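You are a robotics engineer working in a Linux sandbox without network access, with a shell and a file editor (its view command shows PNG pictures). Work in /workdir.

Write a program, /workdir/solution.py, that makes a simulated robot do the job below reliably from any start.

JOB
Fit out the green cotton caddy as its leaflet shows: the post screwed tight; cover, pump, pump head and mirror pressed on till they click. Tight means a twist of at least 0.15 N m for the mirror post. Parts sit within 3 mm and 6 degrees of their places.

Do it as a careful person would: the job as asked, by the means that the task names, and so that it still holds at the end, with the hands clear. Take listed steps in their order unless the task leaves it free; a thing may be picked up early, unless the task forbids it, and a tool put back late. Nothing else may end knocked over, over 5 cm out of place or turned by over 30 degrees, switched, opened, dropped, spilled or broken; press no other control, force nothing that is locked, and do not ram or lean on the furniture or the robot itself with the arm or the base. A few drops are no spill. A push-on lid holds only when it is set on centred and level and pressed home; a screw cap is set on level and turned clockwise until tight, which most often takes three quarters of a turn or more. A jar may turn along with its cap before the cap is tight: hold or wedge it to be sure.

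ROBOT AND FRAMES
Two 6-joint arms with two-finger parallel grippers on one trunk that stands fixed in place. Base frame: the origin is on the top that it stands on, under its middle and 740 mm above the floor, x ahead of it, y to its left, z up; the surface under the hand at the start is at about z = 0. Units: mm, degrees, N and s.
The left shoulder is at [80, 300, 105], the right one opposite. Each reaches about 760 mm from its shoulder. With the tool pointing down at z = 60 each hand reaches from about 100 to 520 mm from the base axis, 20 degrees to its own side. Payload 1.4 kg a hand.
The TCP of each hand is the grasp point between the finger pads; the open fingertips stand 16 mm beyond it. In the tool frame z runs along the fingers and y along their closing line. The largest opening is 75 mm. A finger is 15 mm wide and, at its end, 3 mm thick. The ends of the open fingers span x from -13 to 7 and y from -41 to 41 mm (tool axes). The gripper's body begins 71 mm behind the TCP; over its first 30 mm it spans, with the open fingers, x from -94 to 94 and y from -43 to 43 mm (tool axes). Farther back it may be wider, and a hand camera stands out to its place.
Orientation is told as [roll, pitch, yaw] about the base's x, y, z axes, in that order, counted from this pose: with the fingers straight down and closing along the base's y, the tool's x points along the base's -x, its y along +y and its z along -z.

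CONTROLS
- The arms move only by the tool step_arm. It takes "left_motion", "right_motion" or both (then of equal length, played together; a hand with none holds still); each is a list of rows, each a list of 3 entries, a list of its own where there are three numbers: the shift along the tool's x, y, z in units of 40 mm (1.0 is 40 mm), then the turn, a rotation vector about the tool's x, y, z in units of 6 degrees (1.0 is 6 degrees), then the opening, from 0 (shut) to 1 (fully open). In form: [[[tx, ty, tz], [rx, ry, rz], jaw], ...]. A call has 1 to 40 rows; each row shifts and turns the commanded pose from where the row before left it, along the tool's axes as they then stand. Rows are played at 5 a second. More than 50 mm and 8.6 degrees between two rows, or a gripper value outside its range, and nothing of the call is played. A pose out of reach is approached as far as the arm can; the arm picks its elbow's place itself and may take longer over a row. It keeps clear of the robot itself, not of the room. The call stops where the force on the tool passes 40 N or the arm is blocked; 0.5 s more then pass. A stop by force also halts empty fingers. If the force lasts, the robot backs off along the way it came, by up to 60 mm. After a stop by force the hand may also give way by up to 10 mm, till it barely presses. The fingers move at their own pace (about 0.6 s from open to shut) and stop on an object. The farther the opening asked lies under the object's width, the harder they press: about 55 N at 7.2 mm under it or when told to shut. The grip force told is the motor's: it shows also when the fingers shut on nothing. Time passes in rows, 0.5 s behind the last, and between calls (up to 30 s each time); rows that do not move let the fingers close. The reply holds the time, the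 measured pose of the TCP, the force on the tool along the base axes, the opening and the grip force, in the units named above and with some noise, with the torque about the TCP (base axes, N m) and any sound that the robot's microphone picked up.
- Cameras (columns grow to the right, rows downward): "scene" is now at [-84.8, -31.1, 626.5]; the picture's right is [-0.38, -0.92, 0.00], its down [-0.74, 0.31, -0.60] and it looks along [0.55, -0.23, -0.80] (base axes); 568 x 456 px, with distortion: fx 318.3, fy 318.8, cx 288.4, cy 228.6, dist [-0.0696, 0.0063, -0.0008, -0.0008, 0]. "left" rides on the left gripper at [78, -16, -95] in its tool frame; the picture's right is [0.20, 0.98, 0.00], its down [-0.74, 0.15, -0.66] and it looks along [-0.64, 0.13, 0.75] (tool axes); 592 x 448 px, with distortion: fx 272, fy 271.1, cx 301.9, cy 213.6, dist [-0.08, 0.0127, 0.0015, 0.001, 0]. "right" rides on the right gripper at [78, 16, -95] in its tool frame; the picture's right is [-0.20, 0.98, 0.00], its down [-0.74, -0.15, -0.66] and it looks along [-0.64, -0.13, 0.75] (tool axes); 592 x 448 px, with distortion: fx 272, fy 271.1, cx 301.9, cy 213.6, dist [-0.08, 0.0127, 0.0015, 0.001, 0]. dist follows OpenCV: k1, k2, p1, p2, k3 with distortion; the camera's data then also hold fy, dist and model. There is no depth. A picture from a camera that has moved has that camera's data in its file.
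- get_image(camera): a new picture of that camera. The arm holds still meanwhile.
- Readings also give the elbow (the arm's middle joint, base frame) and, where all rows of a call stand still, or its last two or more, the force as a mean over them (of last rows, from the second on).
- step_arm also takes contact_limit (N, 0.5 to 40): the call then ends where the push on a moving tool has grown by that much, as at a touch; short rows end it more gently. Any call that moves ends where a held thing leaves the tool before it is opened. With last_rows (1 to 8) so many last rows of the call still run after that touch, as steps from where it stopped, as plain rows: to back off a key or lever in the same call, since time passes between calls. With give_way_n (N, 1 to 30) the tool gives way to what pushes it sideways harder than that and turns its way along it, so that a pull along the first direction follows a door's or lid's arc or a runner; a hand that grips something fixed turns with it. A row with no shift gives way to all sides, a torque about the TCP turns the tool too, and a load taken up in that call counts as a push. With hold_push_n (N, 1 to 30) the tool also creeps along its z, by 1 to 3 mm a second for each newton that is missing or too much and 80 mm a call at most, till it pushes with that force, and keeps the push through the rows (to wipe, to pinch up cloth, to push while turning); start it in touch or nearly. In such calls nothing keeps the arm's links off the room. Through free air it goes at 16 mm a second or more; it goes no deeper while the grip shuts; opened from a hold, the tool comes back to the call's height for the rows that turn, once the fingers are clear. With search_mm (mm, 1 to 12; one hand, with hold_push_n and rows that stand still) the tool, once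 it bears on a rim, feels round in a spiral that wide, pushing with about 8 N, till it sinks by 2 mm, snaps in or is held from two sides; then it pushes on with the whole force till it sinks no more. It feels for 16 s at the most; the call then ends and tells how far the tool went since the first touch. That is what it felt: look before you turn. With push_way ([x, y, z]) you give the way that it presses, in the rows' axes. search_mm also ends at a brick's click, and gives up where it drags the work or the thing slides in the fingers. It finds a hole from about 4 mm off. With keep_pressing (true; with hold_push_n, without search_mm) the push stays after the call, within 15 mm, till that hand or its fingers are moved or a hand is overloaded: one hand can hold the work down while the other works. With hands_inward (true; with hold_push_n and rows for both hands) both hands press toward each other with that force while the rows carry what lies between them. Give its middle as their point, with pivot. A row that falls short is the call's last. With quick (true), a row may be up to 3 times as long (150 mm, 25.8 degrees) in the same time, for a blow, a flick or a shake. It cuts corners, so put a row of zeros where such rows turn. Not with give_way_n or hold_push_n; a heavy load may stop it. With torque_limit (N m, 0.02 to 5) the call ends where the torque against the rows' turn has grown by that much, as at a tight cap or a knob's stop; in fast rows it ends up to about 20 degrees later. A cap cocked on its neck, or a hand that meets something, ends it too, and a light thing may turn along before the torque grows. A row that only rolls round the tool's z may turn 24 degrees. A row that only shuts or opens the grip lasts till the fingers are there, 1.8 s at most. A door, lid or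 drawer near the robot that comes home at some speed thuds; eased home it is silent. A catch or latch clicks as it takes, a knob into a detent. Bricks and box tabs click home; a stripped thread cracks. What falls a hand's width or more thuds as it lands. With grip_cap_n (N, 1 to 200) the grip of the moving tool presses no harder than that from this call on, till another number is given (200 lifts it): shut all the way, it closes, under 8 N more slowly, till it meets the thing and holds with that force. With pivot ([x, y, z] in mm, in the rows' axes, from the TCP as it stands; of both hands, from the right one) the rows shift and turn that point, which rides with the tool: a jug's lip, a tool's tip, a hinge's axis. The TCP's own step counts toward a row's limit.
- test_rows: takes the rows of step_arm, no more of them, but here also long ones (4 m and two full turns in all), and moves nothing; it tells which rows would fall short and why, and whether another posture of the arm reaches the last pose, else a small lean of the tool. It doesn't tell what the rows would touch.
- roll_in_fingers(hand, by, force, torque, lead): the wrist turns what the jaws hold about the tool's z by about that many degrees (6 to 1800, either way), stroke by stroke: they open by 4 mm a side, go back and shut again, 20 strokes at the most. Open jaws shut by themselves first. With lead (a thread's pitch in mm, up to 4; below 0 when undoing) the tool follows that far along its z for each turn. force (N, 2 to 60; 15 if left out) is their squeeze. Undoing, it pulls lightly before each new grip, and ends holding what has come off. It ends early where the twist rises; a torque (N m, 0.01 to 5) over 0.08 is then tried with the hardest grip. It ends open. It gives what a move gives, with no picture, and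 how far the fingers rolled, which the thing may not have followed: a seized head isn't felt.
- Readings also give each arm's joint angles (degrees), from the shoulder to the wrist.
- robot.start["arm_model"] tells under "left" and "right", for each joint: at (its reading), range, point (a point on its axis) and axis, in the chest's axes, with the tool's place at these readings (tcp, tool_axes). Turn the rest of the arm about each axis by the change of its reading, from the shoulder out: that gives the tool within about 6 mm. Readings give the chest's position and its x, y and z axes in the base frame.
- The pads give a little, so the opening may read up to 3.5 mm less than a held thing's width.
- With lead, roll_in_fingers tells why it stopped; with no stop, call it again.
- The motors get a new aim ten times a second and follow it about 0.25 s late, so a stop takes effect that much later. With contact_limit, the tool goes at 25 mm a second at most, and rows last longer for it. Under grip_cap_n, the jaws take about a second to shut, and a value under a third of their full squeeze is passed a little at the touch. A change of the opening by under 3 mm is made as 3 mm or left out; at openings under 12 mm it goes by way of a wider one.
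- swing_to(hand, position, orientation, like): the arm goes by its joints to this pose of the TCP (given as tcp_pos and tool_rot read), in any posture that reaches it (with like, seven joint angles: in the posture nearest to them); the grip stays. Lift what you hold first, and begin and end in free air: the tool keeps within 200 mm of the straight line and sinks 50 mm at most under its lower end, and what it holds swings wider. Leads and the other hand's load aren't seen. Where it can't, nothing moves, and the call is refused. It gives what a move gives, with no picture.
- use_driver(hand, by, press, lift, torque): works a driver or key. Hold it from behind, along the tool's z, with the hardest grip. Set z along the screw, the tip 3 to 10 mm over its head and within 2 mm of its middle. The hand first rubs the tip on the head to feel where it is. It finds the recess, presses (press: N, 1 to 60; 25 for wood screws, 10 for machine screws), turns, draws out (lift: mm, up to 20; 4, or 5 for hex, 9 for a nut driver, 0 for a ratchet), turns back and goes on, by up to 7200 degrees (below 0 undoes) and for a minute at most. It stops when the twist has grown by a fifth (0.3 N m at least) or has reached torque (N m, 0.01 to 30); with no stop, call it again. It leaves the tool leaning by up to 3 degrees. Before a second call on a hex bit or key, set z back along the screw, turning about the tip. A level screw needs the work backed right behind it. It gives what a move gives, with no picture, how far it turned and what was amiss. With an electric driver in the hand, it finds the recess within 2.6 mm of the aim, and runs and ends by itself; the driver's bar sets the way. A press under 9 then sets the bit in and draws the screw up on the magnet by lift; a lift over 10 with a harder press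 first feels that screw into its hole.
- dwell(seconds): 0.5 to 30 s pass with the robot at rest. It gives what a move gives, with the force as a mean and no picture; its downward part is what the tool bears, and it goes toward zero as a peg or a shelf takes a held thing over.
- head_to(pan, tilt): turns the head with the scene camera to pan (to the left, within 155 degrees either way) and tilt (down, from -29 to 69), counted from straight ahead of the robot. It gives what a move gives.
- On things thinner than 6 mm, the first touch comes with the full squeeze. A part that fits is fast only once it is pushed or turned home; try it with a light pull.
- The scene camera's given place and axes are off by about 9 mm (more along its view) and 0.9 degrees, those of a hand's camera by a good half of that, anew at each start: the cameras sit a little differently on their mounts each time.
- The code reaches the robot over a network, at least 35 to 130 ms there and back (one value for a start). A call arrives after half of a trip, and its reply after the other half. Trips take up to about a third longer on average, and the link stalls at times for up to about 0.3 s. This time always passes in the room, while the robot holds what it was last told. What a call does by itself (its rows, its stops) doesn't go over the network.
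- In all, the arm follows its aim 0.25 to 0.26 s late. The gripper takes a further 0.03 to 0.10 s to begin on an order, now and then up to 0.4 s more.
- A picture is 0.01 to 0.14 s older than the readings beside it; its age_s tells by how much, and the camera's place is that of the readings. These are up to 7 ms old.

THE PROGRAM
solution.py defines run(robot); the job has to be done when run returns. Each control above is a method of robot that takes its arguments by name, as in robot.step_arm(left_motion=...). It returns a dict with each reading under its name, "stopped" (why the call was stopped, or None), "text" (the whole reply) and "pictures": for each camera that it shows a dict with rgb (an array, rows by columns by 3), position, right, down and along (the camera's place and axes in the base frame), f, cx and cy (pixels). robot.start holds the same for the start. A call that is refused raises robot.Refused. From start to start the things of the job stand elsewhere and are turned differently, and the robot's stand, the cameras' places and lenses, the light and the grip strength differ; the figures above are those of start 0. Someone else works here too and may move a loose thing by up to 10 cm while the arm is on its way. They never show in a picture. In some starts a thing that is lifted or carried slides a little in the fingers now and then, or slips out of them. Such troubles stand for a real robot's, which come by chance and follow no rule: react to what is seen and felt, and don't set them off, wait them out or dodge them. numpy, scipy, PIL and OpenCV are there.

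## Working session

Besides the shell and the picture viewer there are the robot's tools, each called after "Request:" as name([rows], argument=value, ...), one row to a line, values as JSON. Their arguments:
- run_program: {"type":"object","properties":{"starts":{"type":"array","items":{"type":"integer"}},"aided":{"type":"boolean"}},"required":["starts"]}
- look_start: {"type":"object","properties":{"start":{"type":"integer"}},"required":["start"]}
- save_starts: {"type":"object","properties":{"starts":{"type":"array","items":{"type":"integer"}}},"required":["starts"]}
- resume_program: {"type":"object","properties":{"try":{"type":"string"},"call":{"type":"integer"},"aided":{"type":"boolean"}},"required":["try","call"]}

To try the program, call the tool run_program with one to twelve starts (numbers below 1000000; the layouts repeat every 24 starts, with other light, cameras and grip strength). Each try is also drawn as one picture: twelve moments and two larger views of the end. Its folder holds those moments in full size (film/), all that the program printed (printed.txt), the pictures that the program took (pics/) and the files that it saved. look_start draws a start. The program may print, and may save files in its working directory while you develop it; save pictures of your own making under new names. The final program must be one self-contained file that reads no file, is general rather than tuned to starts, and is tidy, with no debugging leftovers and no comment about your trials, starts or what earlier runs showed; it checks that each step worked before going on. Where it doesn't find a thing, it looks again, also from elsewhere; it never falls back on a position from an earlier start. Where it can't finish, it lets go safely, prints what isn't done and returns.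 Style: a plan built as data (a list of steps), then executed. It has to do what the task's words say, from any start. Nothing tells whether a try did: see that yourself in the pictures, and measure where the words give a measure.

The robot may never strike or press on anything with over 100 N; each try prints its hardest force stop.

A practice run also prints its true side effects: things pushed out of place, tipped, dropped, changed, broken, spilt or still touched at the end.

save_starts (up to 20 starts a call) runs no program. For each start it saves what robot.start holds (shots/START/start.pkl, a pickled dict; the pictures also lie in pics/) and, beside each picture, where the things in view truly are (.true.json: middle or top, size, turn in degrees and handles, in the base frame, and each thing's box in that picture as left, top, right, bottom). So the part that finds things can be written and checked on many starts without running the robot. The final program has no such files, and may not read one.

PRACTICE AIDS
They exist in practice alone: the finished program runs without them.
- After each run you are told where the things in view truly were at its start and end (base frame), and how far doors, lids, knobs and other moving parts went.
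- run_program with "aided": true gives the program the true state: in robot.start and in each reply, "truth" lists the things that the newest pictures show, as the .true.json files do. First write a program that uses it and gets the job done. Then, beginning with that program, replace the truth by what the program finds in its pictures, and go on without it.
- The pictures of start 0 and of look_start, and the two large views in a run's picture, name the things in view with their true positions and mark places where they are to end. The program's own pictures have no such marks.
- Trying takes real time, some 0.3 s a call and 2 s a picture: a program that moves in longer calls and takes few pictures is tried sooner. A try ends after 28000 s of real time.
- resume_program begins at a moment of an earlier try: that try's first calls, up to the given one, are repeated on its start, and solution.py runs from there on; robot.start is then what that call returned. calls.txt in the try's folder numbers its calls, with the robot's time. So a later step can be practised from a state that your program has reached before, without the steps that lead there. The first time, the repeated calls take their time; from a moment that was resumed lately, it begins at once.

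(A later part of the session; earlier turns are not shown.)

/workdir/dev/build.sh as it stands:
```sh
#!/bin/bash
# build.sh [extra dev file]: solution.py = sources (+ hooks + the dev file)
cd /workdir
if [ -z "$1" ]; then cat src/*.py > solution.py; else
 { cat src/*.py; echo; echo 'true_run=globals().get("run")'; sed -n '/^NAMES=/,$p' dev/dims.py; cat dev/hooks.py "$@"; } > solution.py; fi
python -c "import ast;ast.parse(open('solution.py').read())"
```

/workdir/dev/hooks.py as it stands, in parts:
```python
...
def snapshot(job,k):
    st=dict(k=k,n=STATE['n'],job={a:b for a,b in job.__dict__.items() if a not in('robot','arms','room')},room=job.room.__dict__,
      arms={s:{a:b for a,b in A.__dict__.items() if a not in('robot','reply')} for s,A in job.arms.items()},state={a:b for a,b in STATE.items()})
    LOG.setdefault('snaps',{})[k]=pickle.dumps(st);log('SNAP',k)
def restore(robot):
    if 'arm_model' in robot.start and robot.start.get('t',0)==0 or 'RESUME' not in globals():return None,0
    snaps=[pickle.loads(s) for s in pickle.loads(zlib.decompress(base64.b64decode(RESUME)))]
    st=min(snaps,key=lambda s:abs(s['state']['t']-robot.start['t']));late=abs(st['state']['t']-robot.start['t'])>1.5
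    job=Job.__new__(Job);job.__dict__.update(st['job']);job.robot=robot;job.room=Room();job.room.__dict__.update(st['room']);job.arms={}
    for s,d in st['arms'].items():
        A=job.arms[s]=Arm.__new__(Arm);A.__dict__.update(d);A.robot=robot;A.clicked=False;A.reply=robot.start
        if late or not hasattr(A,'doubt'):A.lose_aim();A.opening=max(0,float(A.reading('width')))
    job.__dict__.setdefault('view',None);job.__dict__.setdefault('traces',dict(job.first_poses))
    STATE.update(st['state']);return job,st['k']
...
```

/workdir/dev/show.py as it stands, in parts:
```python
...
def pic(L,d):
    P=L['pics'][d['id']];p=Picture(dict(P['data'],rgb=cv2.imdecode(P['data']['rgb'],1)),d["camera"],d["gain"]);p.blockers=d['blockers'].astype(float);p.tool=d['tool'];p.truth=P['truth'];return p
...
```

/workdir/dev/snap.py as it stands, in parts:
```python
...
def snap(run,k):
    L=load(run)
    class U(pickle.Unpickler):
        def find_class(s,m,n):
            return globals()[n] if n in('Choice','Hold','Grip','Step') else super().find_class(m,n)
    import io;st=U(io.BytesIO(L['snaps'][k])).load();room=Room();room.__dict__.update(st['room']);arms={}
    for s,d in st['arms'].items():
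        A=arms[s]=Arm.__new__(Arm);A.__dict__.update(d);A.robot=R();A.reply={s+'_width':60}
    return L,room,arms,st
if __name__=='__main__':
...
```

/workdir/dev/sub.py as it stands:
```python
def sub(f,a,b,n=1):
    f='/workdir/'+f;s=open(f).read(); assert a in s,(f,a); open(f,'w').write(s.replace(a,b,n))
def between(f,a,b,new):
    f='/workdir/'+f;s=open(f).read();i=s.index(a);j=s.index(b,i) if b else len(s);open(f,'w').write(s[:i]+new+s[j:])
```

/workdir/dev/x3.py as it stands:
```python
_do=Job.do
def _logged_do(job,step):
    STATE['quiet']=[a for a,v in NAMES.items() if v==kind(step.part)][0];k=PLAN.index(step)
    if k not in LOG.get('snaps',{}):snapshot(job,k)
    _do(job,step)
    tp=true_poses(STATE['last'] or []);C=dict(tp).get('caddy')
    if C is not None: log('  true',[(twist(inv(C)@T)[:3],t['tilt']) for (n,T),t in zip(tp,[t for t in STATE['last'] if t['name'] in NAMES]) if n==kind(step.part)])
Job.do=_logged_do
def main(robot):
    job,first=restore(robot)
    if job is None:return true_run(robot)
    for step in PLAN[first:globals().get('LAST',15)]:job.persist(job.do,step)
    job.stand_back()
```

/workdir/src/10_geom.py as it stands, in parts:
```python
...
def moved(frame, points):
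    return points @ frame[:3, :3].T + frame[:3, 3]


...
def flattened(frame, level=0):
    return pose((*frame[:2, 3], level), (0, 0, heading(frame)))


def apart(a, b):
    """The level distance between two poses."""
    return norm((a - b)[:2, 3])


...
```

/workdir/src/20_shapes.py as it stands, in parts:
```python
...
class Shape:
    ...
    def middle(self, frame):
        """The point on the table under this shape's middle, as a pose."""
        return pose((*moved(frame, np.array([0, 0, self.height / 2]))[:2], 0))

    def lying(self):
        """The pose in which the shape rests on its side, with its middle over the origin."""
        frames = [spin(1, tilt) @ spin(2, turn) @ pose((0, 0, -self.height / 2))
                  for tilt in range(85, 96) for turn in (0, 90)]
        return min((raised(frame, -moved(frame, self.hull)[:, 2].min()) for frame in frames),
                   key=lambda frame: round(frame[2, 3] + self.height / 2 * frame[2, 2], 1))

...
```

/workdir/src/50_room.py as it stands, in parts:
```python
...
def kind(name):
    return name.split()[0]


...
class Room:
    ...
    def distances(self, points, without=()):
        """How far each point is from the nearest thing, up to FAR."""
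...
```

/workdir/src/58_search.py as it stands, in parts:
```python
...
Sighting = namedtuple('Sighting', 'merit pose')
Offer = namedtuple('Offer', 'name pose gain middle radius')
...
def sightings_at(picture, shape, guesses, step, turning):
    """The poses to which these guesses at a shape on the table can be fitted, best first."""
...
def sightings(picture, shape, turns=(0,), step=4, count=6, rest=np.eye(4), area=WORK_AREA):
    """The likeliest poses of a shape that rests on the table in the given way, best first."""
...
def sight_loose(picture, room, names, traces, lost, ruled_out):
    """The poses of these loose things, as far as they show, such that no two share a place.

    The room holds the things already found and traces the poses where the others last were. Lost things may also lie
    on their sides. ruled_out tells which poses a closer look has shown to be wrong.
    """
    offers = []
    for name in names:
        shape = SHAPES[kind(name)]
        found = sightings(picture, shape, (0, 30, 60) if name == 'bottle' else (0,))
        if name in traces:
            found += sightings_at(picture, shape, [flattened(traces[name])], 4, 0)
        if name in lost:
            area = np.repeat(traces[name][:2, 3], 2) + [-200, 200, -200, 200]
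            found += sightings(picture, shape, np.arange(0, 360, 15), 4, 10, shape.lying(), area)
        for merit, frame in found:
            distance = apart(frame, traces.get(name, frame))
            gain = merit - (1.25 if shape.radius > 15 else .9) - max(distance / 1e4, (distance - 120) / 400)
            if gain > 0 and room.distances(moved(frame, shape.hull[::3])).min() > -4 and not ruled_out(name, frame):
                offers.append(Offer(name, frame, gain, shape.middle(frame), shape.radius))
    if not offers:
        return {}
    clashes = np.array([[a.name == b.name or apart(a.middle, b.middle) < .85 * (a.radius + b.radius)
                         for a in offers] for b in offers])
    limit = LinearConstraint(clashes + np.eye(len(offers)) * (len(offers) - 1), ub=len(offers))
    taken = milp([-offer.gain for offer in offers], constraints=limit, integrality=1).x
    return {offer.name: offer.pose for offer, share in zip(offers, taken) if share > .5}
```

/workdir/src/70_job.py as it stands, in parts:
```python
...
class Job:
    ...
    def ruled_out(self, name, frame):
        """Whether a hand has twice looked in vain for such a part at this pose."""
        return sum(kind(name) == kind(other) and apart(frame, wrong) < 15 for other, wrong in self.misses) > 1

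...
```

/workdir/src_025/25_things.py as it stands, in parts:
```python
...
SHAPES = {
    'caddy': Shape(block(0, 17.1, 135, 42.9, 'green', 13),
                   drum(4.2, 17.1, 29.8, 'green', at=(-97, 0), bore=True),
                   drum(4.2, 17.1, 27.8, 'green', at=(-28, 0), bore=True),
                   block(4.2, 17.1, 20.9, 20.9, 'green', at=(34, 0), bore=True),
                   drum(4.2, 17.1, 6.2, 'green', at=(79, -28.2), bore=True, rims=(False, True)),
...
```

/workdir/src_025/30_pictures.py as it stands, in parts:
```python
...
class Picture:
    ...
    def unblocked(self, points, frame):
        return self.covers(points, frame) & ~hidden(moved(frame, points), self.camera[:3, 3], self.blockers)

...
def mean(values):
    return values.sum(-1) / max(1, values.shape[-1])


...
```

```bash
cd /workdir; cat > /tmp/e.py <<'E'
exec(open('/workdir/dev/sub.py').read())
S='src/58_search.py'
between(S,"    offers = []\n","    if not offers:",'''    offers = []
    for name in names:
        shape = SHAPES[kind(name)]
        least = 1.25 if shape.radius > 15 else .9
        found = sightings(picture, shape, (0, 30, 60) if name == 'bottle' else (0,))
        if name in traces:
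            found += sightings_at(picture, shape, [flattened(traces[name])], 4, 0)
        if name in lost:
            area = np.repeat(traces[name][:2, 3], 2) + [-200, 200, -200, 200]
            found += sightings(picture, shape, np.arange(0, 360, 15), 4, 10, shape.lying(), area)
        elif name in traces and mean(picture.unblocked(shape.hull, traces[name])) < .75:
            found.append(Sighting(least + .15, traces[name]))
        for merit, frame in found:
            distance = apart(frame, traces.get(name, frame))
            gain = merit - least - max(distance / 1e4, (distance - 120) / 400)
            if gain > 0 and room.distances(moved(frame, shape.hull[::3])).min() > -4 and not ruled_out(name, frame):
                offers.append(Offer(name, frame, gain, shape.middle(frame), shape.radius))
''')
sub(S,"""    The room holds the things already found and traces the poses where the others last were. Lost things may also lie
    on their sides. ruled_out tells which poses a closer look has shown to be wrong.
""","""    The room holds the things already found and traces the poses where the others last were; one that is hidden there
    is taken to have stayed. Lost things may also lie on their sides. ruled_out tells which poses have proved wrong.
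""")
E
python /tmp/e.py; cd dev; cat > q.py <<'E'
from snap import *
L,room,arms,S=snap('029_start41',6)
for n in (362,364):
  f=[f for f in L['fits'] if f['n']==n and f['name']=='head'][0];p=pic(L,f['pics'][0])
  T=S['job']['traces']['head']
  print(mean(p.unblocked(SHAPES['head'].hull,T)))
E
python q.py; cd ..; dev/build.sh dev/x3.py
```

```text
0.5656565656565656
0.6161616161616161
```

Request:
run_program(starts=[5,24,41,51,52,53,54,55], aided=true)

```text
start 5: the program ran to its end; ended at 194 s after 91 calls; force stops 0; side effects: none; picture: runs/030_start5/film.png
truly, at the start (base frame, mm): caddy base middle [264.0, -140.0, 16.0], turned -91.0 degrees; ring dish middle [361.0, -227.0, 7.0], turned -92.0 degrees; pad tube middle [299.0, 47.0, 39.0], turned -95.0 degrees; bud pot middle [439.0, -174.0, 20.0], turned -86.0 degrees; toner bottle middle [438.0, 103.0, 35.0], turned -96.0 degrees; cotton pad stack middle [260.0, 128.0, 15.0], turned -116.0 degrees; cotton pad stack middle [469.0, -14.0, 15.0], turned -88.0 degrees; cotton bud bundle middle [465.0, -91.0, 36.0], turned -93.0 degrees; tube lid middle [389.0, 1.0, 14.0], turned -78.0 degrees; face brush middle [313.0, -447.0, 78.0], turned -87.0 degrees; cream spatula middle [363.0, -445.0, 68.0], turned 3.0 degrees; mirror post middle [296.0, -355.0, 49.0], turned -122.0 degrees; bud cover middle [374.0, -301.0, 27.0], turned -96.0 degrees; pump head middle [452.0, -359.0, 11.0], turned -88.0 degrees; swivel mirror middle [420.0, -442.0, 84.0], turned -87.0 degrees; drawer divider middle [411.0, 276.0, 17.0], turned -90.0 degrees
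truly, at the end (base frame, mm): caddy base middle [264.0, -140.0, 16.0], turned -91.0 degrees; ring dish middle [361.0, -227.0, 7.0], turned -92.0 degrees; pad tube middle [299.0, 47.0, 39.0], turned -95.0 degrees; bud pot middle [439.0, -174.0, 20.0], turned -86.0 degrees; toner bottle middle [438.0, 103.0, 35.0], turned -96.0 degrees; cotton pad stack middle [260.0, 128.0, 15.0], turned -116.0 degrees; cotton pad stack middle [469.0, -14.0, 15.0], turned -88.0 degrees; cotton bud bundle middle [465.0, -91.0, 36.0], turned -93.0 degrees; tube lid middle [389.0, 1.0, 14.0], turned -78.0 degrees; face brush middle [313.0, -447.0, 78.0], turned -87.0 degrees; cream spatula middle [363.0, -445.0, 68.0], turned 3.0 degrees; mirror post middle [296.0, -355.0, 49.0], turned -122.0 degrees; toner pump middle [263.0, -450.0, 39.0], turned -87.0 degrees; bud cover middle [374.0, -301.0, 27.0], turned -96.0 degrees; pump head middle [452.0, -359.0, 11.0], turned -88.0 degrees; swivel mirror middle [420.0, -442.0, 84.0], turned -87.0 degrees
^^^^^^^
  File "solution.py", line 1852, in run
    job.persist(job.do, undone[0])
    ~~~~~~~~~~~^^^^^^^^^^^^^^^^^^^
  File "solution.py", line 1839, in persist
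    return action(subject)
  File "solution.py", line 1931, in _logged_do
    if k not in LOG.get('snaps',{}):snapshot(job,k)
                                    ~~~~~~~~^^^^^^^
  File "solution.py", line 1912, in snapshot
    LOG.setdefault('snaps',{})[k]=pickle.dumps(st);log('SNAP',k)
                                  ~~~~~~~~~~~~^^^^
_pickle.PicklingError: Can't pickle <class '<run_path>.Arm'>: import of module '<run_path>' failed

start 24: the program ran to its end; ended at 190 s after 94 calls; force stops 0; side effects: none; picture: runs/030_start24/film.png
truly, at the start (base frame, mm): caddy base middle [257.0, -157.0, 16.0], turned -101.0 degrees; ring dish middle [370.0, -285.0, 7.0], turned -92.0 degrees; pad tube middle [263.0, 45.0, 39.0], turned -94.0 degrees; bud pot middle [414.0, -132.0, 20.0], turned -55.0 degrees; toner bottle middle [484.0, 115.0, 35.0], turned -83.0 degrees; cotton pad stack middle [222.0, 144.0, 15.0], turned -63.0 degrees; cotton pad stack middle [377.0, 137.0, 15.0], turned -98.0 degrees; cotton bud bundle middle [477.0, -35.0, 36.0], turned -128.0 degrees; tube lid middle [388.0, 21.0, 14.0], turned -83.0 degrees; face brush middle [313.0, -406.0, 78.0], turned -105.0 degrees; cream spatula middle [361.0, -419.0, 68.0], turned -15.0 degrees; mirror post middle [373.0, -213.0, 49.0], turned -81.0 degrees; toner pump middle [264.0, -392.0, 39.0], turned -105.0 degrees; bud cover middle [465.0, -240.0, 27.0], turned -98.0 degrees; pump head middle [479.0, -308.0, 11.0], turned -89.0 degrees; swivel mirror middle [416.0, -434.0, 84.0], turned -105.0 degrees
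truly, at the end (base frame, mm): caddy base middle [257.0, -157.0, 16.0], turned -101.0 degrees; ring dish middle [370.0, -285.0, 7.0], turned -92.0 degrees; pad tube middle [263.0, 45.0, 39.0], turned -94.0 degrees; bud pot middle [414.0, -132.0, 20.0], turned -55.0 degrees; toner bottle middle [484.0, 115.0, 35.0], turned -83.0 degrees; cotton pad stack middle [222.0, 144.0, 15.0], turned -63.0 degrees; cotton pad stack middle [377.0, 137.0, 15.0], turned -98.0 degrees; cotton bud bundle middle [477.0, -35.0, 36.0], turned -128.0 degrees; tube lid middle [388.0, 21.0, 14.0], turned -83.0 degrees; face brush middle [313.0, -406.0, 78.0], turned -105.0 degrees; cream spatula middle [361.0, -419.0, 68.0], turned -15.0 degrees; mirror post middle [373.0, -213.0, 49.0], turned -81.0 degrees; toner pump middle [264.0, -392.0, 39.0], turned -105.0 degrees; bud cover middle [465.0, -240.0, 27.0], turned -98.0 degrees; pump head middle [479.0, -308.0, 11.0], turned -89.0 degrees; swivel mirror middle [416.0, -434.0, 84.0], turned -105.0 degrees
^^^^^^^
  File "solution.py", line 1852, in run
    job.persist(job.do, undone[0])
    ~~~~~~~~~~~^^^^^^^^^^^^^^^^^^^
  File "solution.py", line 1839, in persist
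    return action(subject)
  File "solution.py", line 1931, in _logged_do
    if k not in LOG.get('snaps',{}):snapshot(job,k)
                                    ~~~~~~~~^^^^^^^
  File "solution.py", line 1912, in snapshot
    LOG.setdefault('snaps',{})[k]=pickle.dumps(st);log('SNAP',k)
                                  ~~~~~~~~~~~~^^^^
_pickle.PicklingError: Can't pickle <class '<run_path>.Arm'>: import of module '<run_path>' failed

start 41: the program ran to its end; ended at 198 s after 90 calls; force stops 0; side effects: none; picture: runs/030_start41/film.png
truly, at the start (base frame, mm): caddy base middle [292.0, -55.0, 16.0], turned -91.0 degrees; ring dish middle [381.0, -76.0, 7.0], turned -83.0 degrees; pad tube middle [189.0, 78.0, 39.0], turned -85.0 degrees; bud pot middle [465.0, -6.0, 20.0], turned -61.0 degrees; toner bottle middle [538.0, 151.0, 35.0], turned -87.0 degrees; cotton pad stack middle [211.0, 262.0, 15.0], turned -58.0 degrees; cotton pad stack middle [456.0, 221.0, 15.0], turned -122.0 degrees; cotton bud bundle middle [475.0, 112.0, 36.0], turned -106.0 degrees; tube lid middle [386.0, 113.0, 14.0], turned -88.0 degrees; face brush middle [365.0, -324.0, 78.0], turned -70.0 degrees; cream spatula middle [412.0, -306.0, 68.0], turned 20.0 degrees; mirror post middle [236.0, -239.0, 49.0], turned -118.0 degrees; toner pump middle [318.0, -341.0, 39.0], turned -70.0 degrees; bud cover middle [479.0, -140.0, 27.0], turned -110.0 degrees; pump head middle [388.0, -181.0, 11.0], turned -108.0 degrees; swivel mirror middle [466.0, -286.0, 84.0], turned -70.0 degrees
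truly, at the end (base frame, mm): caddy base middle [292.0, -55.0, 16.0], turned -91.0 degrees; ring dish middle [381.0, -76.0, 7.0], turned -83.0 degrees; pad tube middle [189.0, 78.0, 39.0], turned -85.0 degrees; bud pot middle [465.0, -6.0, 20.0], turned -61.0 degrees; toner bottle middle [538.0, 151.0, 35.0], turned -87.0 degrees; cotton pad stack middle [211.0, 262.0, 15.0], turned -58.0 degrees; cotton pad stack middle [456.0, 221.0, 15.0], turned -122.0 degrees; cotton bud bundle middle [475.0, 112.0, 36.0], turned -106.0 degrees; tube lid middle [386.0, 113.0, 14.0], turned -88.0 degrees; face brush middle [365.0, -324.0, 78.0], turned -70.0 degrees; cream spatula middle [412.0, -306.0, 68.0], turned 20.0 degrees; mirror post middle [236.0, -239.0, 49.0], turned -118.0 degrees; toner pump middle [318.0, -341.0, 39.0], turned -70.0 degrees; bud cover middle [479.0, -140.0, 27.0], turned -110.0 degrees; pump head middle [388.0, -181.0, 11.0], turned -108.0 degrees; swivel mirror middle [466.0, -286.0, 84.0], turned -70.0 degrees
^^^^^^^
  File "solution.py", line 1852, in run
    job.persist(job.do, undone[0])
    ~~~~~~~~~~~^^^^^^^^^^^^^^^^^^^
  File "solution.py", line 1839, in persist
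    return action(subject)
  File "solution.py", line 1931, in _logged_do
    if k not in LOG.get('snaps',{}):snapshot(job,k)
                                    ~~~~~~~~^^^^^^^
  File "solution.py", line 1912, in snapshot
    LOG.setdefault('snaps',{})[k]=pickle.dumps(st);log('SNAP',k)
                                  ~~~~~~~~~~~~^^^^
_pickle.PicklingError: Can't pickle <class '<run_path>.Arm'>: import of module '<run_path>' failed

start 51: the program ran to its end; ended at 191 s after 88 calls; force stops 0; side effects: none; picture: runs/030_start51/film.png
truly, at the start (base frame, mm): caddy base middle [237.0, -49.0, 16.0], turned -83.0 degrees; ring dish middle [376.0, -159.0, 7.0], turned -88.0 degrees; pad tube middle [300.0, 147.0, 39.0], turned -96.0 degrees; bud pot middle [461.0, 9.0, 20.0], turned -109.0 degrees; toner bottle middle [514.0, 163.0, 35.0], turned -128.0 degrees; cotton pad stack middle [188.0, 221.0, 15.0], turned -119.0 degrees; cotton pad stack middle [358.0, 230.0, 15.0], turned -95.0 degrees; cotton bud bundle middle [470.0, 92.0, 36.0], turned -90.0 degrees; tube lid middle [391.0, 96.0, 14.0], turned -79.0 degrees; face brush middle [291.0, -337.0, 78.0], turned -83.0 degrees; cream spatula middle [341.0, -331.0, 68.0], turned 7.0 degrees; mirror post middle [317.0, -247.0, 49.0], turned -70.0 degrees; toner pump middle [241.0, -343.0, 39.0], turned -83.0 degrees; bud cover middle [469.0, -152.0, 27.0], turned -94.0 degrees; pump head middle [458.0, -268.0, 11.0], turned -93.0 degrees; swivel mirror middle [397.0, -324.0, 84.0], turned -83.0 degrees
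truly, at the end (base frame, mm): caddy base middle [237.0, -49.0, 16.0], turned -83.0 degrees; ring dish middle [376.0, -159.0, 7.0], turned -88.0 degrees; pad tube middle [221.0, 146.0, 39.0], turned -100.0 degrees; bud pot middle [461.0, 9.0, 20.0], turned -109.0 degrees; toner bottle middle [514.0, 163.0, 35.0], turned -128.0 degrees; cotton pad stack middle [188.0, 221.0, 15.0], turned -119.0 degrees; cotton pad stack middle [358.0, 230.0, 15.0], turned -95.0 degrees; cotton bud bundle middle [470.0, 92.0, 36.0], turned -90.0 degrees; tube lid middle [391.0, 96.0, 14.0], turned -79.0 degrees; face brush middle [291.0, -337.0, 78.0], turned -83.0 degrees; cream spatula middle [341.0, -331.0, 68.0], turned 7.0 degrees; mirror post middle [317.0, -247.0, 49.0], turned -70.0 degrees; toner pump middle [241.0, -343.0, 39.0], turned -83.0 degrees; bud cover middle [469.0, -152.0, 27.0], turned -94.0 degrees; pump head middle [458.0, -268.0, 11.0], turned -93.0 degrees; swivel mirror middle [397.0, -324.0, 84.0], turned -83.0 degrees
^^^^^^^
  File "solution.py", line 1852, in run
    job.persist(job.do, undone[0])
    ~~~~~~~~~~~^^^^^^^^^^^^^^^^^^^
  File "solution.py", line 1839, in persist
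    return action(subject)
  File "solution.py", line 1931, in _logged_do
    if k not in LOG.get('snaps',{}):snapshot(job,k)
                                    ~~~~~~~~^^^^^^^
  File "solution.py", line 1912, in snapshot
    LOG.setdefault('snaps',{})[k]=pickle.dumps(st);log('SNAP',k)
                                  ~~~~~~~~~~~~^^^^
_pickle.PicklingError: Can't pickle <class '<run_path>.Arm'>: import of module '<run_path>' failed

start 52: the program ran to its end; ended at 200 s after 93 calls; force stops 0; side effects: none; picture: runs/030_start52/film.png
truly, at the start (base frame, mm): caddy base middle [250.0, -53.0, 16.0], turned -96.0 degrees; ring dish middle [356.0, -188.0, 7.0], turned -74.0 degrees; pad tube middle [287.0, 139.0, 39.0], turned -96.0 degrees; bud pot middle [435.0, 3.0, 20.0], turned -111.0 degrees; toner bottle middle [454.0, 149.0, 35.0], turned -111.0 degrees; cotton pad stack middle [253.0, 223.0, 15.0], turned -86.0 degrees; cotton pad stack middle [373.0, 214.0, 15.0], turned -79.0 degrees; cotton bud bundle middle [474.0, 82.0, 36.0], turned -96.0 degrees; tube lid middle [370.0, 123.0, 14.0], turned -97.0 degrees; face brush middle [327.0, -323.0, 78.0], turned -108.0 degrees; cream spatula middle [375.0, -338.0, 68.0], turned -18.0 degrees; mirror post middle [285.0, -223.0, 49.0], turned -77.0 degrees; toner pump middle [279.0, -308.0, 39.0], turned -108.0 degrees; bud cover middle [440.0, -148.0, 27.0], turned -73.0 degrees; pump head middle [473.0, -238.0, 11.0], turned -86.0 degrees; swivel mirror middle [429.0, -355.0, 84.0], turned -108.0 degrees
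truly, at the end (base frame, mm): caddy base middle [250.0, -53.0, 16.0], turned -96.0 degrees; ring dish middle [356.0, -188.0, 7.0], turned -74.0 degrees; pad tube middle [287.0, 139.0, 39.0], turned -96.0 degrees; bud pot middle [435.0, 3.0, 20.0], turned -111.0 degrees; toner bottle middle [454.0, 149.0, 35.0], turned -111.0 degrees; cotton pad stack middle [253.0, 223.0, 15.0], turned -86.0 degrees; cotton pad stack middle [373.0, 214.0, 15.0], turned -79.0 degrees; cotton bud bundle middle [474.0, 82.0, 36.0], turned -96.0 degrees; tube lid middle [370.0, 123.0, 14.0], turned -97.0 degrees; face brush middle [327.0, -323.0, 78.0], turned -108.0 degrees; cream spatula middle [375.0, -338.0, 68.0], turned -18.0 degrees; mirror post middle [285.0, -223.0, 49.0], turned -77.0 degrees; toner pump middle [279.0, -308.0, 39.0], turned -108.0 degrees; bud cover middle [440.0, -148.0, 27.0], turned -73.0 degrees; pump head middle [473.0, -238.0, 11.0], turned -86.0 degrees; swivel mirror middle [429.0, -355.0, 84.0], turned -108.0 degrees
^^^^^^^
  File "solution.py", line 1852, in run
    job.persist(job.do, undone[0])
    ~~~~~~~~~~~^^^^^^^^^^^^^^^^^^^
  File "solution.py", line 1839, in persist
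    return action(subject)
  File "solution.py", line 1931, in _logged_do
    if k not in LOG.get('snaps',{}):snapshot(job,k)
                                    ~~~~~~~~^^^^^^^
  File "solution.py", line 1912, in snapshot
    LOG.setdefault('snaps',{})[k]=pickle.dumps(st);log('SNAP',k)
                                  ~~~~~~~~~~~~^^^^
_pickle.PicklingError: Can't pickle <class '<run_path>.Arm'>: import of module '<run_path>' failed

start 53: the program ran to its end; ended at 187 s after 90 calls; force stops 0; side effects: none; picture: runs/030_start53/film.png
truly, at the start (base frame, mm): caddy base middle [264.0, -140.0, 16.0], turned -91.0 degrees; ring dish middle [361.0, -227.0, 7.0], turned -92.0 degrees; pad tube middle [299.0, 47.0, 39.0], turned -95.0 degrees; bud pot middle [439.0, -174.0, 20.0], turned -86.0 degrees; toner bottle middle [438.0, 103.0, 35.0], turned -96.0 degrees; cotton pad stack middle [260.0, 128.0, 15.0], turned -116.0 degrees; cotton pad stack middle [469.0, -14.0, 15.0], turned -88.0 degrees; cotton bud bundle middle [465.0, -91.0, 36.0], turned -93.0 degrees; tube lid middle [389.0, 1.0, 14.0], turned -78.0 degrees; face brush middle [313.0, -447.0, 78.0], turned -87.0 degrees; cream spatula middle [363.0, -445.0, 68.0], turned 3.0 degrees; mirror post middle [296.0, -355.0, 49.0], turned -122.0 degrees; bud cover middle [374.0, -301.0, 27.0], turned -96.0 degrees; pump head middle [452.0, -359.0, 11.0], turned -88.0 degrees; swivel mirror middle [420.0, -442.0, 84.0], turned -87.0 degrees; drawer divider middle [411.0, 276.0, 17.0], turned -90.0 degrees
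truly, at the end (base frame, mm): caddy base middle [264.0, -140.0, 16.0], turned -91.0 degrees; ring dish middle [361.0, -227.0, 7.0], turned -92.0 degrees; pad tube middle [299.0, 47.0, 39.0], turned -95.0 degrees; bud pot middle [439.0, -174.0, 20.0], turned -86.0 degrees; toner bottle middle [438.0, 103.0, 35.0], turned -96.0 degrees; cotton pad stack middle [260.0, 128.0, 15.0], turned -116.0 degrees; cotton pad stack middle [469.0, -14.0, 15.0], turned -88.0 degrees; cotton bud bundle middle [465.0, -91.0, 36.0], turned -93.0 degrees; tube lid middle [389.0, 1.0, 14.0], turned -78.0 degrees; face brush middle [313.0, -447.0, 78.0], turned -87.0 degrees; cream spatula middle [363.0, -445.0, 68.0], turned 3.0 degrees; mirror post middle [296.0, -355.0, 49.0], turned -122.0 degrees; toner pump middle [263.0, -450.0, 39.0], turned -87.0 degrees; bud cover middle [374.0, -301.0, 27.0], turned -96.0 degrees; pump head middle [452.0, -359.0, 11.0], turned -88.0 degrees; swivel mirror middle [420.0, -442.0, 84.0], turned -87.0 degrees
^^^^^^^
  File "solution.py", line 1852, in run
    job.persist(job.do, undone[0])
    ~~~~~~~~~~~^^^^^^^^^^^^^^^^^^^
  File "solution.py", line 1839, in persist
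    return action(subject)
  File "solution.py", line 1931, in _logged_do
    if k not in LOG.get('snaps',{}):snapshot(job,k)
                                    ~~~~~~~~^^^^^^^
  File "solution.py", line 1912, in snapshot
    LOG.setdefault('snaps',{})[k]=pickle.dumps(st);log('SNAP',k)
                                  ~~~~~~~~~~~~^^^^
_pickle.PicklingError: Can't pickle <class '<run_path>.Arm'>: import of module '<run_path>' failed

start 54: the program ran to its end; ended at 194 s after 93 calls; force stops 0; side effects: none; picture: runs/030_start54/film.png
truly, at the start (base frame, mm): caddy base middle [248.0, -52.0, 16.0], turned -96.0 degrees; ring dish middle [420.0, -61.0, 7.0], turned -115.0 degrees; pad tube middle [251.0, 140.0, 39.0], turned -86.0 degrees; bud pot middle [366.0, 41.0, 20.0], turned -76.0 degrees; toner bottle middle [501.0, 185.0, 35.0], turned -67.0 degrees; cotton pad stack middle [150.0, 216.0, 15.0], turned -102.0 degrees; cotton pad stack middle [402.0, 221.0, 15.0], turned -106.0 degrees; cotton bud bundle middle [454.0, 101.0, 36.0], turned -68.0 degrees; tube lid middle [329.0, 142.0, 14.0], turned -84.0 degrees; face brush middle [320.0, -340.0, 78.0], turned -95.0 degrees; cream spatula middle [370.0, -345.0, 68.0], turned -5.0 degrees; mirror post middle [184.0, -247.0, 49.0], turned -103.0 degrees; toner pump middle [270.0, -336.0, 39.0], turned -95.0 degrees; bud cover middle [380.0, -230.0, 27.0], turned -81.0 degrees; pump head middle [424.0, -160.0, 11.0], turned -87.0 degrees; swivel mirror middle [426.0, -350.0, 84.0], turned -95.0 degrees
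truly, at the end (base frame, mm): caddy base middle [248.0, -52.0, 16.0], turned -96.0 degrees; ring dish middle [420.0, -61.0, 7.0], turned -115.0 degrees; pad tube middle [251.0, 140.0, 39.0], turned -86.0 degrees; bud pot middle [366.0, 41.0, 20.0], turned -76.0 degrees; toner bottle middle [501.0, 185.0, 35.0], turned -67.0 degrees; cotton pad stack middle [150.0, 216.0, 15.0], turned -102.0 degrees; cotton pad stack middle [402.0, 221.0, 15.0], turned -106.0 degrees; cotton bud bundle middle [454.0, 101.0, 36.0], turned -68.0 degrees; tube lid middle [329.0, 142.0, 14.0], turned -84.0 degrees; face brush middle [320.0, -340.0, 78.0], turned -95.0 degrees; cream spatula middle [370.0, -345.0, 68.0], turned -5.0 degrees; mirror post middle [184.0, -247.0, 49.0], turned -103.0 degrees; toner pump middle [270.0, -336.0, 39.0], turned -95.0 degrees; bud cover middle [380.0, -230.0, 27.0], turned -81.0 degrees; pump head middle [424.0, -160.0, 11.0], turned -87.0 degrees; swivel mirror middle [426.0, -350.0, 84.0], turned -95.0 degrees
^^^^^^^
  File "solution.py", line 1852, in run
    job.persist(job.do, undone[0])
    ~~~~~~~~~~~^^^^^^^^^^^^^^^^^^^
  File "solution.py", line 1839, in persist
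    return action(subject)
  File "solution.py", line 1931, in _logged_do
    if k not in LOG.get('snaps',{}):snapshot(job,k)
                                    ~~~~~~~~^^^^^^^
  File "solution.py", line 1912, in snapshot
    LOG.setdefault('snaps',{})[k]=pickle.dumps(st);log('SNAP',k)
                                  ~~~~~~~~~~~~^^^^
_pickle.PicklingError: Can't pickle <class '<run_path>.Arm'>: import of module '<run_path>' failed

start 55: the program ran to its end; ended at 199 s after 93 calls; force stops 0; side effects: none; picture: runs/030_start55/film.png
truly, at the start (base frame, mm): caddy base middle [280.0, -47.0, 16.0], turned -93.0 degrees; ring dish middle [385.0, -96.0, 7.0], turned -119.0 degrees; pad tube middle [201.0, 173.0, 39.0], turned -59.0 degrees; bud pot middle [440.0, -2.0, 20.0], turned -96.0 degrees; toner bottle middle [478.0, 171.0, 35.0], turned -71.0 degrees; cotton pad stack middle [295.0, 228.0, 15.0], turned -71.0 degrees; cotton pad stack middle [379.0, 225.0, 15.0], turned -64.0 degrees; cotton bud bundle middle [488.0, 81.0, 36.0], turned -101.0 degrees; tube lid middle [387.0, 109.0, 14.0], turned -124.0 degrees; face brush middle [378.0, -303.0, 78.0], turned -108.0 degrees; cream spatula middle [425.0, -319.0, 68.0], turned -18.0 degrees; mirror post middle [174.0, -223.0, 49.0], turned -109.0 degrees; toner pump middle [330.0, -288.0, 39.0], turned -108.0 degrees; bud cover middle [472.0, -105.0, 27.0], turned -87.0 degrees; pump head middle [381.0, -191.0, 11.0], turned -115.0 degrees; swivel mirror middle [480.0, -336.0, 84.0], turned -108.0 degrees
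truly, at the end (base frame, mm): caddy base middle [280.0, -47.0, 16.0], turned -93.0 degrees; ring dish middle [385.0, -96.0, 7.0], turned -119.0 degrees; pad tube middle [201.0, 173.0, 39.0], turned -59.0 degrees; bud pot middle [440.0, -2.0, 20.0], turned -96.0 degrees; toner bottle middle [478.0, 171.0, 35.0], turned -71.0 degrees; cotton pad stack middle [295.0, 228.0, 15.0], turned -71.0 degrees; cotton pad stack middle [379.0, 225.0, 15.0], turned -64.0 degrees; cotton bud bundle middle [488.0, 81.0, 36.0], turned -101.0 degrees; tube lid middle [387.0, 109.0, 14.0], turned -124.0 degrees; face brush middle [378.0, -303.0, 78.0], turned -108.0 degrees; cream spatula middle [425.0, -319.0, 68.0], turned -18.0 degrees; mirror post middle [174.0, -223.0, 49.0], turned -109.0 degrees; toner pump middle [330.0, -288.0, 39.0], turned -108.0 degrees; bud cover middle [472.0, -105.0, 27.0], turned -87.0 degrees; pump head middle [381.0, -191.0, 11.0], turned -115.0 degrees; swivel mirror middle [480.0, -336.0, 84.0], turned -108.0 degrees
^^^^^^^
  File "solution.py", line 1852, in run
    job.persist(job.do, undone[0])
    ~~~~~~~~~~~^^^^^^^^^^^^^^^^^^^
  File "solution.py", line 1839, in persist
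    return action(subject)
  File "solution.py", line 1931, in _logged_do
    if k not in LOG.get('snaps',{}):snapshot(job,k)
                                    ~~~~~~~~^^^^^^^
  File "solution.py", line 1912, in snapshot
    LOG.setdefault('snaps',{})[k]=pickle.dumps(st);log('SNAP',k)
                                  ~~~~~~~~~~~~^^^^
_pickle.PicklingError: Can't pickle <class '<run_path>.Arm'>: import of module '<run_path>' failed
```

```bash
cd /workdir; sed -i "s/if a not in('robot','reply')}/if a not in('robot','reply','twin')}/" dev/hooks.py; sed -i "s/^    job.__dict__.setdefault('view',None)/    job.arms['left'].twin,job.arms['right'].twin=job.arms['right'],job.arms['left'];job.__dict__.setdefault('view',None)/" dev/hooks.py; sed -i "s/^    return L,room,arms,st/    arms['left'].twin,arms['right'].twin=arms['right'],arms['left'];return L,room,arms,st/" dev/snap.py; grep -c twin dev/hooks.py; dev/build.sh dev/x3.py
```

```text
2
```

Request:
run_program(starts=[5,24,41,51,52,53], aided=true)

```text
start 5: the program ran to its end; ended at 1203 s after 856 calls; force stops 0; side effects: none; picture: runs/031_start5/film.png
truly, at the start (base frame, mm): caddy base middle [264.0, -140.0, 16.0], turned -91.0 degrees; ring dish middle [361.0, -227.0, 7.0], turned -92.0 degrees; pad tube middle [299.0, 47.0, 39.0], turned -95.0 degrees; bud pot middle [439.0, -174.0, 20.0], turned -86.0 degrees; toner bottle middle [438.0, 103.0, 35.0], turned -96.0 degrees; cotton pad stack middle [260.0, 128.0, 15.0], turned -116.0 degrees; cotton pad stack middle [469.0, -14.0, 15.0], turned -88.0 degrees; cotton bud bundle middle [465.0, -91.0, 36.0], turned -93.0 degrees; tube lid middle [389.0, 1.0, 14.0], turned -78.0 degrees; face brush middle [313.0,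 -447.0, 78.0], turned -87.0 degrees; cream spatula middle [363.0, -445.0, 68.0], turned 3.0 degrees; mirror post middle [296.0, -355.0, 49.0], turned -122.0 degrees; bud cover middle [374.0, -301.0, 27.0], turned -96.0 degrees; pump head middle [452.0, -359.0, 11.0], turned -88.0 degrees; swivel mirror middle [420.0, -442.0, 84.0], turned -87.0 degrees; drawer divider middle [411.0, 276.0, 17.0], turned -90.0 degrees
truly, at the end (base frame, mm): caddy base middle [264.0, -140.0, 16.0], turned -91.0 degrees; ring dish middle [275.0, -240.0, 25.0], turned -120.0 degrees; pad tube middle [265.0, -42.0, 44.0], turned -109.0 degrees; bud pot middle [264.0, -111.0, 25.0], turned -46.0 degrees; toner bottle middle [263.0, -174.0, 40.0], turned -91.0 degrees; cotton pad stack middle [266.0, -43.0, 24.0], turned -134.0 degrees; cotton pad stack middle [264.0, -42.0, 54.0], turned -88.0 degrees; cotton bud bundle middle [263.0, -111.0, 45.0], turned -63.0 degrees; tube lid middle [265.0, -42.0, 90.0], turned -95.0 degrees; face brush middle [235.0, -218.0, 57.0], turned -16.0 degrees; cream spatula middle [234.0, -253.0, 47.0], turned 89.0 degrees; mirror post middle [276.0, -239.0, 71.0], turned -38.0 degrees; toner pump middle [263.0, -174.0, 58.0], turned -48.0 degrees; bud cover middle [264.0, -111.0, 62.0], turned -41.0 degrees; pump head middle [263.0, -174.0, 94.0], turned -62.0 degrees; swivel mirror middle [276.0, -239.0, 151.0], turned -91.0 degrees
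Trying again: the right arm was stopped on its way.

start 24: the program ran to its end; ended at 1037 s after 1011 calls; force stops 0; side effects: none; picture: runs/031_start24/film.png
truly, at the start (base frame, mm): caddy base middle [257.0, -157.0, 16.0], turned -101.0 degrees; ring dish middle [370.0, -285.0, 7.0], turned -92.0 degrees; pad tube middle [263.0, 45.0, 39.0], turned -94.0 degrees; bud pot middle [414.0, -132.0, 20.0], turned -55.0 degrees; toner bottle middle [484.0, 115.0, 35.0], turned -83.0 degrees; cotton pad stack middle [222.0, 144.0, 15.0], turned -63.0 degrees; cotton pad stack middle [377.0, 137.0, 15.0], turned -98.0 degrees; cotton bud bundle middle [477.0, -35.0, 36.0], turned -128.0 degrees; tube lid middle [388.0, 21.0, 14.0], turned -83.0 degrees; face brush middle [313.0, -406.0, 78.0], turned -105.0 degrees; cream spatula middle [361.0, -419.0, 68.0], turned -15.0 degrees; mirror post middle [373.0, -213.0, 49.0], turned -81.0 degrees; toner pump middle [264.0, -392.0, 39.0], turned -105.0 degrees; bud cover middle [465.0, -240.0, 27.0], turned -98.0 degrees; pump head middle [479.0, -308.0, 11.0], turned -89.0 degrees; swivel mirror middle [416.0, -434.0, 84.0], turned -105.0 degrees
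truly, at the end (base frame, mm): caddy base middle [257.0, -158.0, 16.0], turned -101.0 degrees; ring dish middle [249.0, -257.0, 26.0], turned -53.0 degrees; pad tube middle [275.0, -62.0, 44.0], turned -104.0 degrees; bud pot middle [262.0, -130.0, 25.0], turned -41.0 degrees; toner bottle middle [250.0, -191.0, 40.0], turned 169.0 degrees; cotton pad stack middle [276.0, -62.0, 54.0], turned -77.0 degrees; cotton pad stack middle [276.0, -63.0, 24.0], turned -130.0 degrees; cotton bud bundle middle [261.0, -129.0, 45.0], turned -122.0 degrees; tube lid middle [275.0, -62.0, 90.0], turned -101.0 degrees; face brush middle [214.0, -229.0, 57.0], turned -44.0 degrees; cream spatula middle [207.0, -263.0, 47.0], turned 78.0 degrees; mirror post middle [250.0, -257.0, 71.0], turned -28.0 degrees; toner pump middle [250.0, -191.0, 58.0], turned -65.0 degrees; bud cover middle [262.0, -130.0, 62.0], turned -52.0 degrees; pump head middle [250.0, -191.0, 94.0], turned -58.0 degrees; swivel mirror middle [250.0, -257.0, 151.0], turned -101.0 degrees

start 41: the program ran to its end; ended at 1004 s after 690 calls; force stops 0; side effects: none; picture: runs/031_start41/film.png
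truly, at the start (base frame, mm): caddy base middle [292.0, -55.0, 16.0], turned -91.0 degrees; ring dish middle [381.0, -76.0, 7.0], turned -83.0 degrees; pad tube middle [189.0, 78.0, 39.0], turned -85.0 degrees; bud pot middle [465.0, -6.0, 20.0], turned -61.0 degrees; toner bottle middle [538.0, 151.0, 35.0], turned -87.0 degrees; cotton pad stack middle [211.0, 262.0, 15.0], turned -58.0 degrees; cotton pad stack middle [456.0, 221.0, 15.0], turned -122.0 degrees; cotton bud bundle middle [475.0, 112.0, 36.0], turned -106.0 degrees; tube lid middle [386.0, 113.0, 14.0], turned -88.0 degrees; face brush middle [365.0, -324.0, 78.0], turned -70.0 degrees; cream spatula middle [412.0, -306.0, 68.0], turned 20.0 degrees; mirror post middle [236.0, -239.0, 49.0], turned -118.0 degrees; toner pump middle [318.0, -341.0, 39.0], turned -70.0 degrees; bud cover middle [479.0, -140.0, 27.0], turned -110.0 degrees; pump head middle [388.0, -181.0, 11.0], turned -108.0 degrees; swivel mirror middle [466.0, -286.0, 84.0], turned -70.0 degrees
truly, at the end (base frame, mm): caddy base middle [292.0, -56.0, 16.0], turned -91.0 degrees; ring dish middle [302.0, -155.0, 26.0], turned -88.0 degrees; pad tube middle [293.0, 42.0, 44.0], turned -73.0 degrees; bud pot middle [292.0, -28.0, 25.0], turned -80.0 degrees; toner bottle middle [290.0, -89.0, 40.0], turned 179.0 degrees; cotton pad stack middle [292.0, 42.0, 54.0], turned -47.0 degrees; cotton pad stack middle [293.0, 42.0, 24.0], turned -159.0 degrees; cotton bud bundle middle [291.0, -27.0, 45.0], turned -136.0 degrees; tube lid middle [292.0, 42.0, 90.0], turned -107.0 degrees; face brush middle [262.0, -134.0, 57.0], turned -12.0 degrees; cream spatula middle [261.0, -169.0, 47.0], turned 89.0 degrees; mirror post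 middle [303.0, -155.0, 71.0], turned -40.0 degrees; toner pump middle [290.0, -89.0, 58.0], turned -49.0 degrees; bud cover middle [292.0, -28.0, 62.0], turned -68.0 degrees; pump head middle [290.0, -89.0, 94.0], turned -101.0 degrees; swivel mirror middle [303.0, -155.0, 151.0], turned -91.0 degrees

start 51: the program ran to its end; ended at 1394 s after 2233 calls; force stops 0; side effects: none; picture: runs/031_start51/film.png
truly, at the start (base frame, mm): caddy base middle [237.0, -49.0, 16.0], turned -83.0 degrees; ring dish middle [376.0, -159.0, 7.0], turned -88.0 degrees; pad tube middle [300.0, 147.0, 39.0], turned -96.0 degrees; bud pot middle [461.0, 9.0, 20.0], turned -109.0 degrees; toner bottle middle [514.0, 163.0, 35.0], turned -128.0 degrees; cotton pad stack middle [188.0, 221.0, 15.0], turned -119.0 degrees; cotton pad stack middle [358.0, 230.0, 15.0], turned -95.0 degrees; cotton bud bundle middle [470.0, 92.0, 36.0], turned -90.0 degrees; tube lid middle [391.0, 96.0, 14.0], turned -79.0 degrees; face brush middle [291.0, -337.0, 78.0], turned -83.0 degrees; cream spatula middle [341.0, -331.0, 68.0], turned 7.0 degrees; mirror post middle [317.0, -247.0, 49.0], turned -70.0 degrees; toner pump middle [241.0, -343.0, 39.0], turned -83.0 degrees; bud cover middle [469.0, -152.0, 27.0], turned -94.0 degrees; pump head middle [458.0, -268.0, 11.0], turned -93.0 degrees; swivel mirror middle [397.0, -324.0, 84.0], turned -83.0 degrees
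truly, at the end (base frame, mm): caddy base middle [237.0, -50.0, 16.0], turned -83.0 degrees; ring dish middle [261.0, -147.0, 26.0], turned -76.0 degrees; pad tube middle [224.0, 46.0, 44.0], turned -113.0 degrees; bud pot middle [233.0, -22.0, 25.0], turned -119.0 degrees; toner bottle middle [240.0, -83.0, 40.0], turned -173.0 degrees; cotton pad stack middle [223.0, 47.0, 54.0], turned -83.0 degrees; cotton pad stack middle [223.0, 47.0, 24.0], turned -136.0 degrees; cotton bud bundle middle [232.0, -22.0, 45.0], turned -124.0 degrees; tube lid middle [223.0, 46.0, 90.0], turned -104.0 degrees; face brush middle [218.0, -132.0, 57.0], turned -12.0 degrees; cream spatula middle [223.0, -166.0, 47.0], turned 97.0 degrees; mirror post middle [262.0, -146.0, 71.0], turned 14.0 degrees; toner pump middle [240.0, -83.0, 58.0], turned -51.0 degrees; bud cover middle [233.0, -22.0, 62.0], turned -43.0 degrees; pump head middle [240.0, -83.0, 94.0], turned -33.0 degrees; swivel mirror middle [262.0, -146.0, 151.0], turned -83.0 degrees
Trying again: the pot is seen differently from each side.
Trying again: the pot is seen differently from each side.
Trying again: the bottle has been moved.

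start 52: the program ran to its end; ended at 1083 s after 1663 calls; force stops 0; side effects: none; picture: runs/031_start52/film.png
truly, at the start (base frame, mm): caddy base middle [250.0, -53.0, 16.0], turned -96.0 degrees; ring dish middle [356.0, -188.0, 7.0], turned -74.0 degrees; pad tube middle [287.0, 139.0, 39.0], turned -96.0 degrees; bud pot middle [435.0, 3.0, 20.0], turned -111.0 degrees; toner bottle middle [454.0, 149.0, 35.0], turned -111.0 degrees; cotton pad stack middle [253.0, 223.0, 15.0], turned -86.0 degrees; cotton pad stack middle [373.0, 214.0, 15.0], turned -79.0 degrees; cotton bud bundle middle [474.0, 82.0, 36.0], turned -96.0 degrees; tube lid middle [370.0, 123.0, 14.0], turned -97.0 degrees; face brush middle [327.0, -323.0, 78.0], turned -108.0 degrees; cream spatula middle [375.0, -338.0, 68.0], turned -18.0 degrees; mirror post middle [285.0, -223.0, 49.0], turned -77.0 degrees; toner pump middle [279.0, -308.0, 39.0], turned -108.0 degrees; bud cover middle [440.0, -148.0, 27.0], turned -73.0 degrees; pump head middle [473.0, -238.0, 11.0], turned -86.0 degrees; swivel mirror middle [429.0, -355.0, 84.0], turned -108.0 degrees
truly, at the end (base frame, mm): caddy base middle [250.0, -53.0, 16.0], turned -96.0 degrees; ring dish middle [252.0, -152.0, 26.0], turned -26.0 degrees; pad tube middle [260.0, 44.0, 44.0], turned -114.0 degrees; bud pot middle [254.0, -25.0, 25.0], turned -132.0 degrees; toner bottle middle [247.0, -86.0, 40.0], turned 174.0 degrees; cotton pad stack middle [260.0, 43.0, 24.0], turned -117.0 degrees; cotton pad stack middle [259.0, 44.0, 54.0], turned -117.0 degrees; cotton bud bundle middle [253.0, -24.0, 45.0], turned -128.0 degrees; tube lid middle [259.0, 44.0, 90.0], turned -119.0 degrees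; face brush middle [213.0, -129.0, 57.0], turned -51.0 degrees; cream spatula middle [210.0, -163.0, 47.0], turned 84.0 degrees; mirror post middle [252.0, -153.0, 71.0], turned 1.0 degrees; toner pump middle [247.0, -86.0, 58.0], turned -42.0 degrees; bud cover middle [254.0, -25.0, 62.0], turned -38.0 degrees; pump head middle [247.0, -86.0, 94.0], turned -29.0 degrees; swivel mirror middle [252.0, -153.0, 151.0], turned -96.0 degrees

start 53: the program ran to its end; ended at 1107 s after 1065 calls; force stops 0; side effects: none; picture: runs/031_start53/film.png
truly, at the start (base frame, mm): caddy base middle [264.0, -140.0, 16.0], turned -91.0 degrees; ring dish middle [361.0, -227.0, 7.0], turned -92.0 degrees; pad tube middle [299.0, 47.0, 39.0], turned -95.0 degrees; bud pot middle [439.0, -174.0, 20.0], turned -86.0 degrees; toner bottle middle [438.0, 103.0, 35.0], turned -96.0 degrees; cotton pad stack middle [260.0, 128.0, 15.0], turned -116.0 degrees; cotton pad stack middle [469.0, -14.0, 15.0], turned -88.0 degrees; cotton bud bundle middle [465.0, -91.0, 36.0], turned -93.0 degrees; tube lid middle [389.0, 1.0, 14.0], turned -78.0 degrees; face brush middle [313.0, -447.0, 78.0], turned -87.0 degrees; cream spatula middle [363.0, -445.0, 68.0], turned 3.0 degrees; mirror post middle [296.0, -355.0, 49.0], turned -122.0 degrees; bud cover middle [374.0, -301.0, 27.0], turned -96.0 degrees; pump head middle [452.0, -359.0, 11.0], turned -88.0 degrees; swivel mirror middle [420.0, -442.0, 84.0], turned -87.0 degrees; drawer divider middle [411.0, 276.0, 17.0], turned -90.0 degrees
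truly, at the end (base frame, mm): caddy base middle [264.0, -140.0, 16.0], turned -91.0 degrees; ring dish middle [275.0, -240.0, 26.0], turned -135.0 degrees; pad tube middle [265.0, -43.0, 44.0], turned -125.0 degrees; bud pot middle [264.0, -112.0, 25.0], turned -46.0 degrees; toner bottle middle [263.0, -175.0, 40.0], turned -91.0 degrees; cotton pad stack middle [264.0, -43.0, 54.0], turned -134.0 degrees; cotton pad stack middle [263.0, -43.0, 24.0], turned -81.0 degrees; cotton bud bundle middle [264.0, -113.0, 45.0], turned -63.0 degrees; tube lid middle [264.0, -43.0, 90.0], turned -96.0 degrees; face brush middle [235.0, -219.0, 57.0], turned -17.0 degrees; cream spatula middle [234.0, -253.0, 47.0], turned 89.0 degrees; mirror post middle [276.0, -239.0, 71.0], turned -30.0 degrees; toner pump middle [263.0, -175.0, 58.0], turned -62.0 degrees; bud cover middle [264.0, -112.0, 62.0], turned -52.0 degrees; pump head middle [263.0, -175.0, 94.0], turned -62.0 degrees; swivel mirror middle [276.0, -239.0, 151.0], turned -91.0 degrees
Trying again: the tube has been moved.
```

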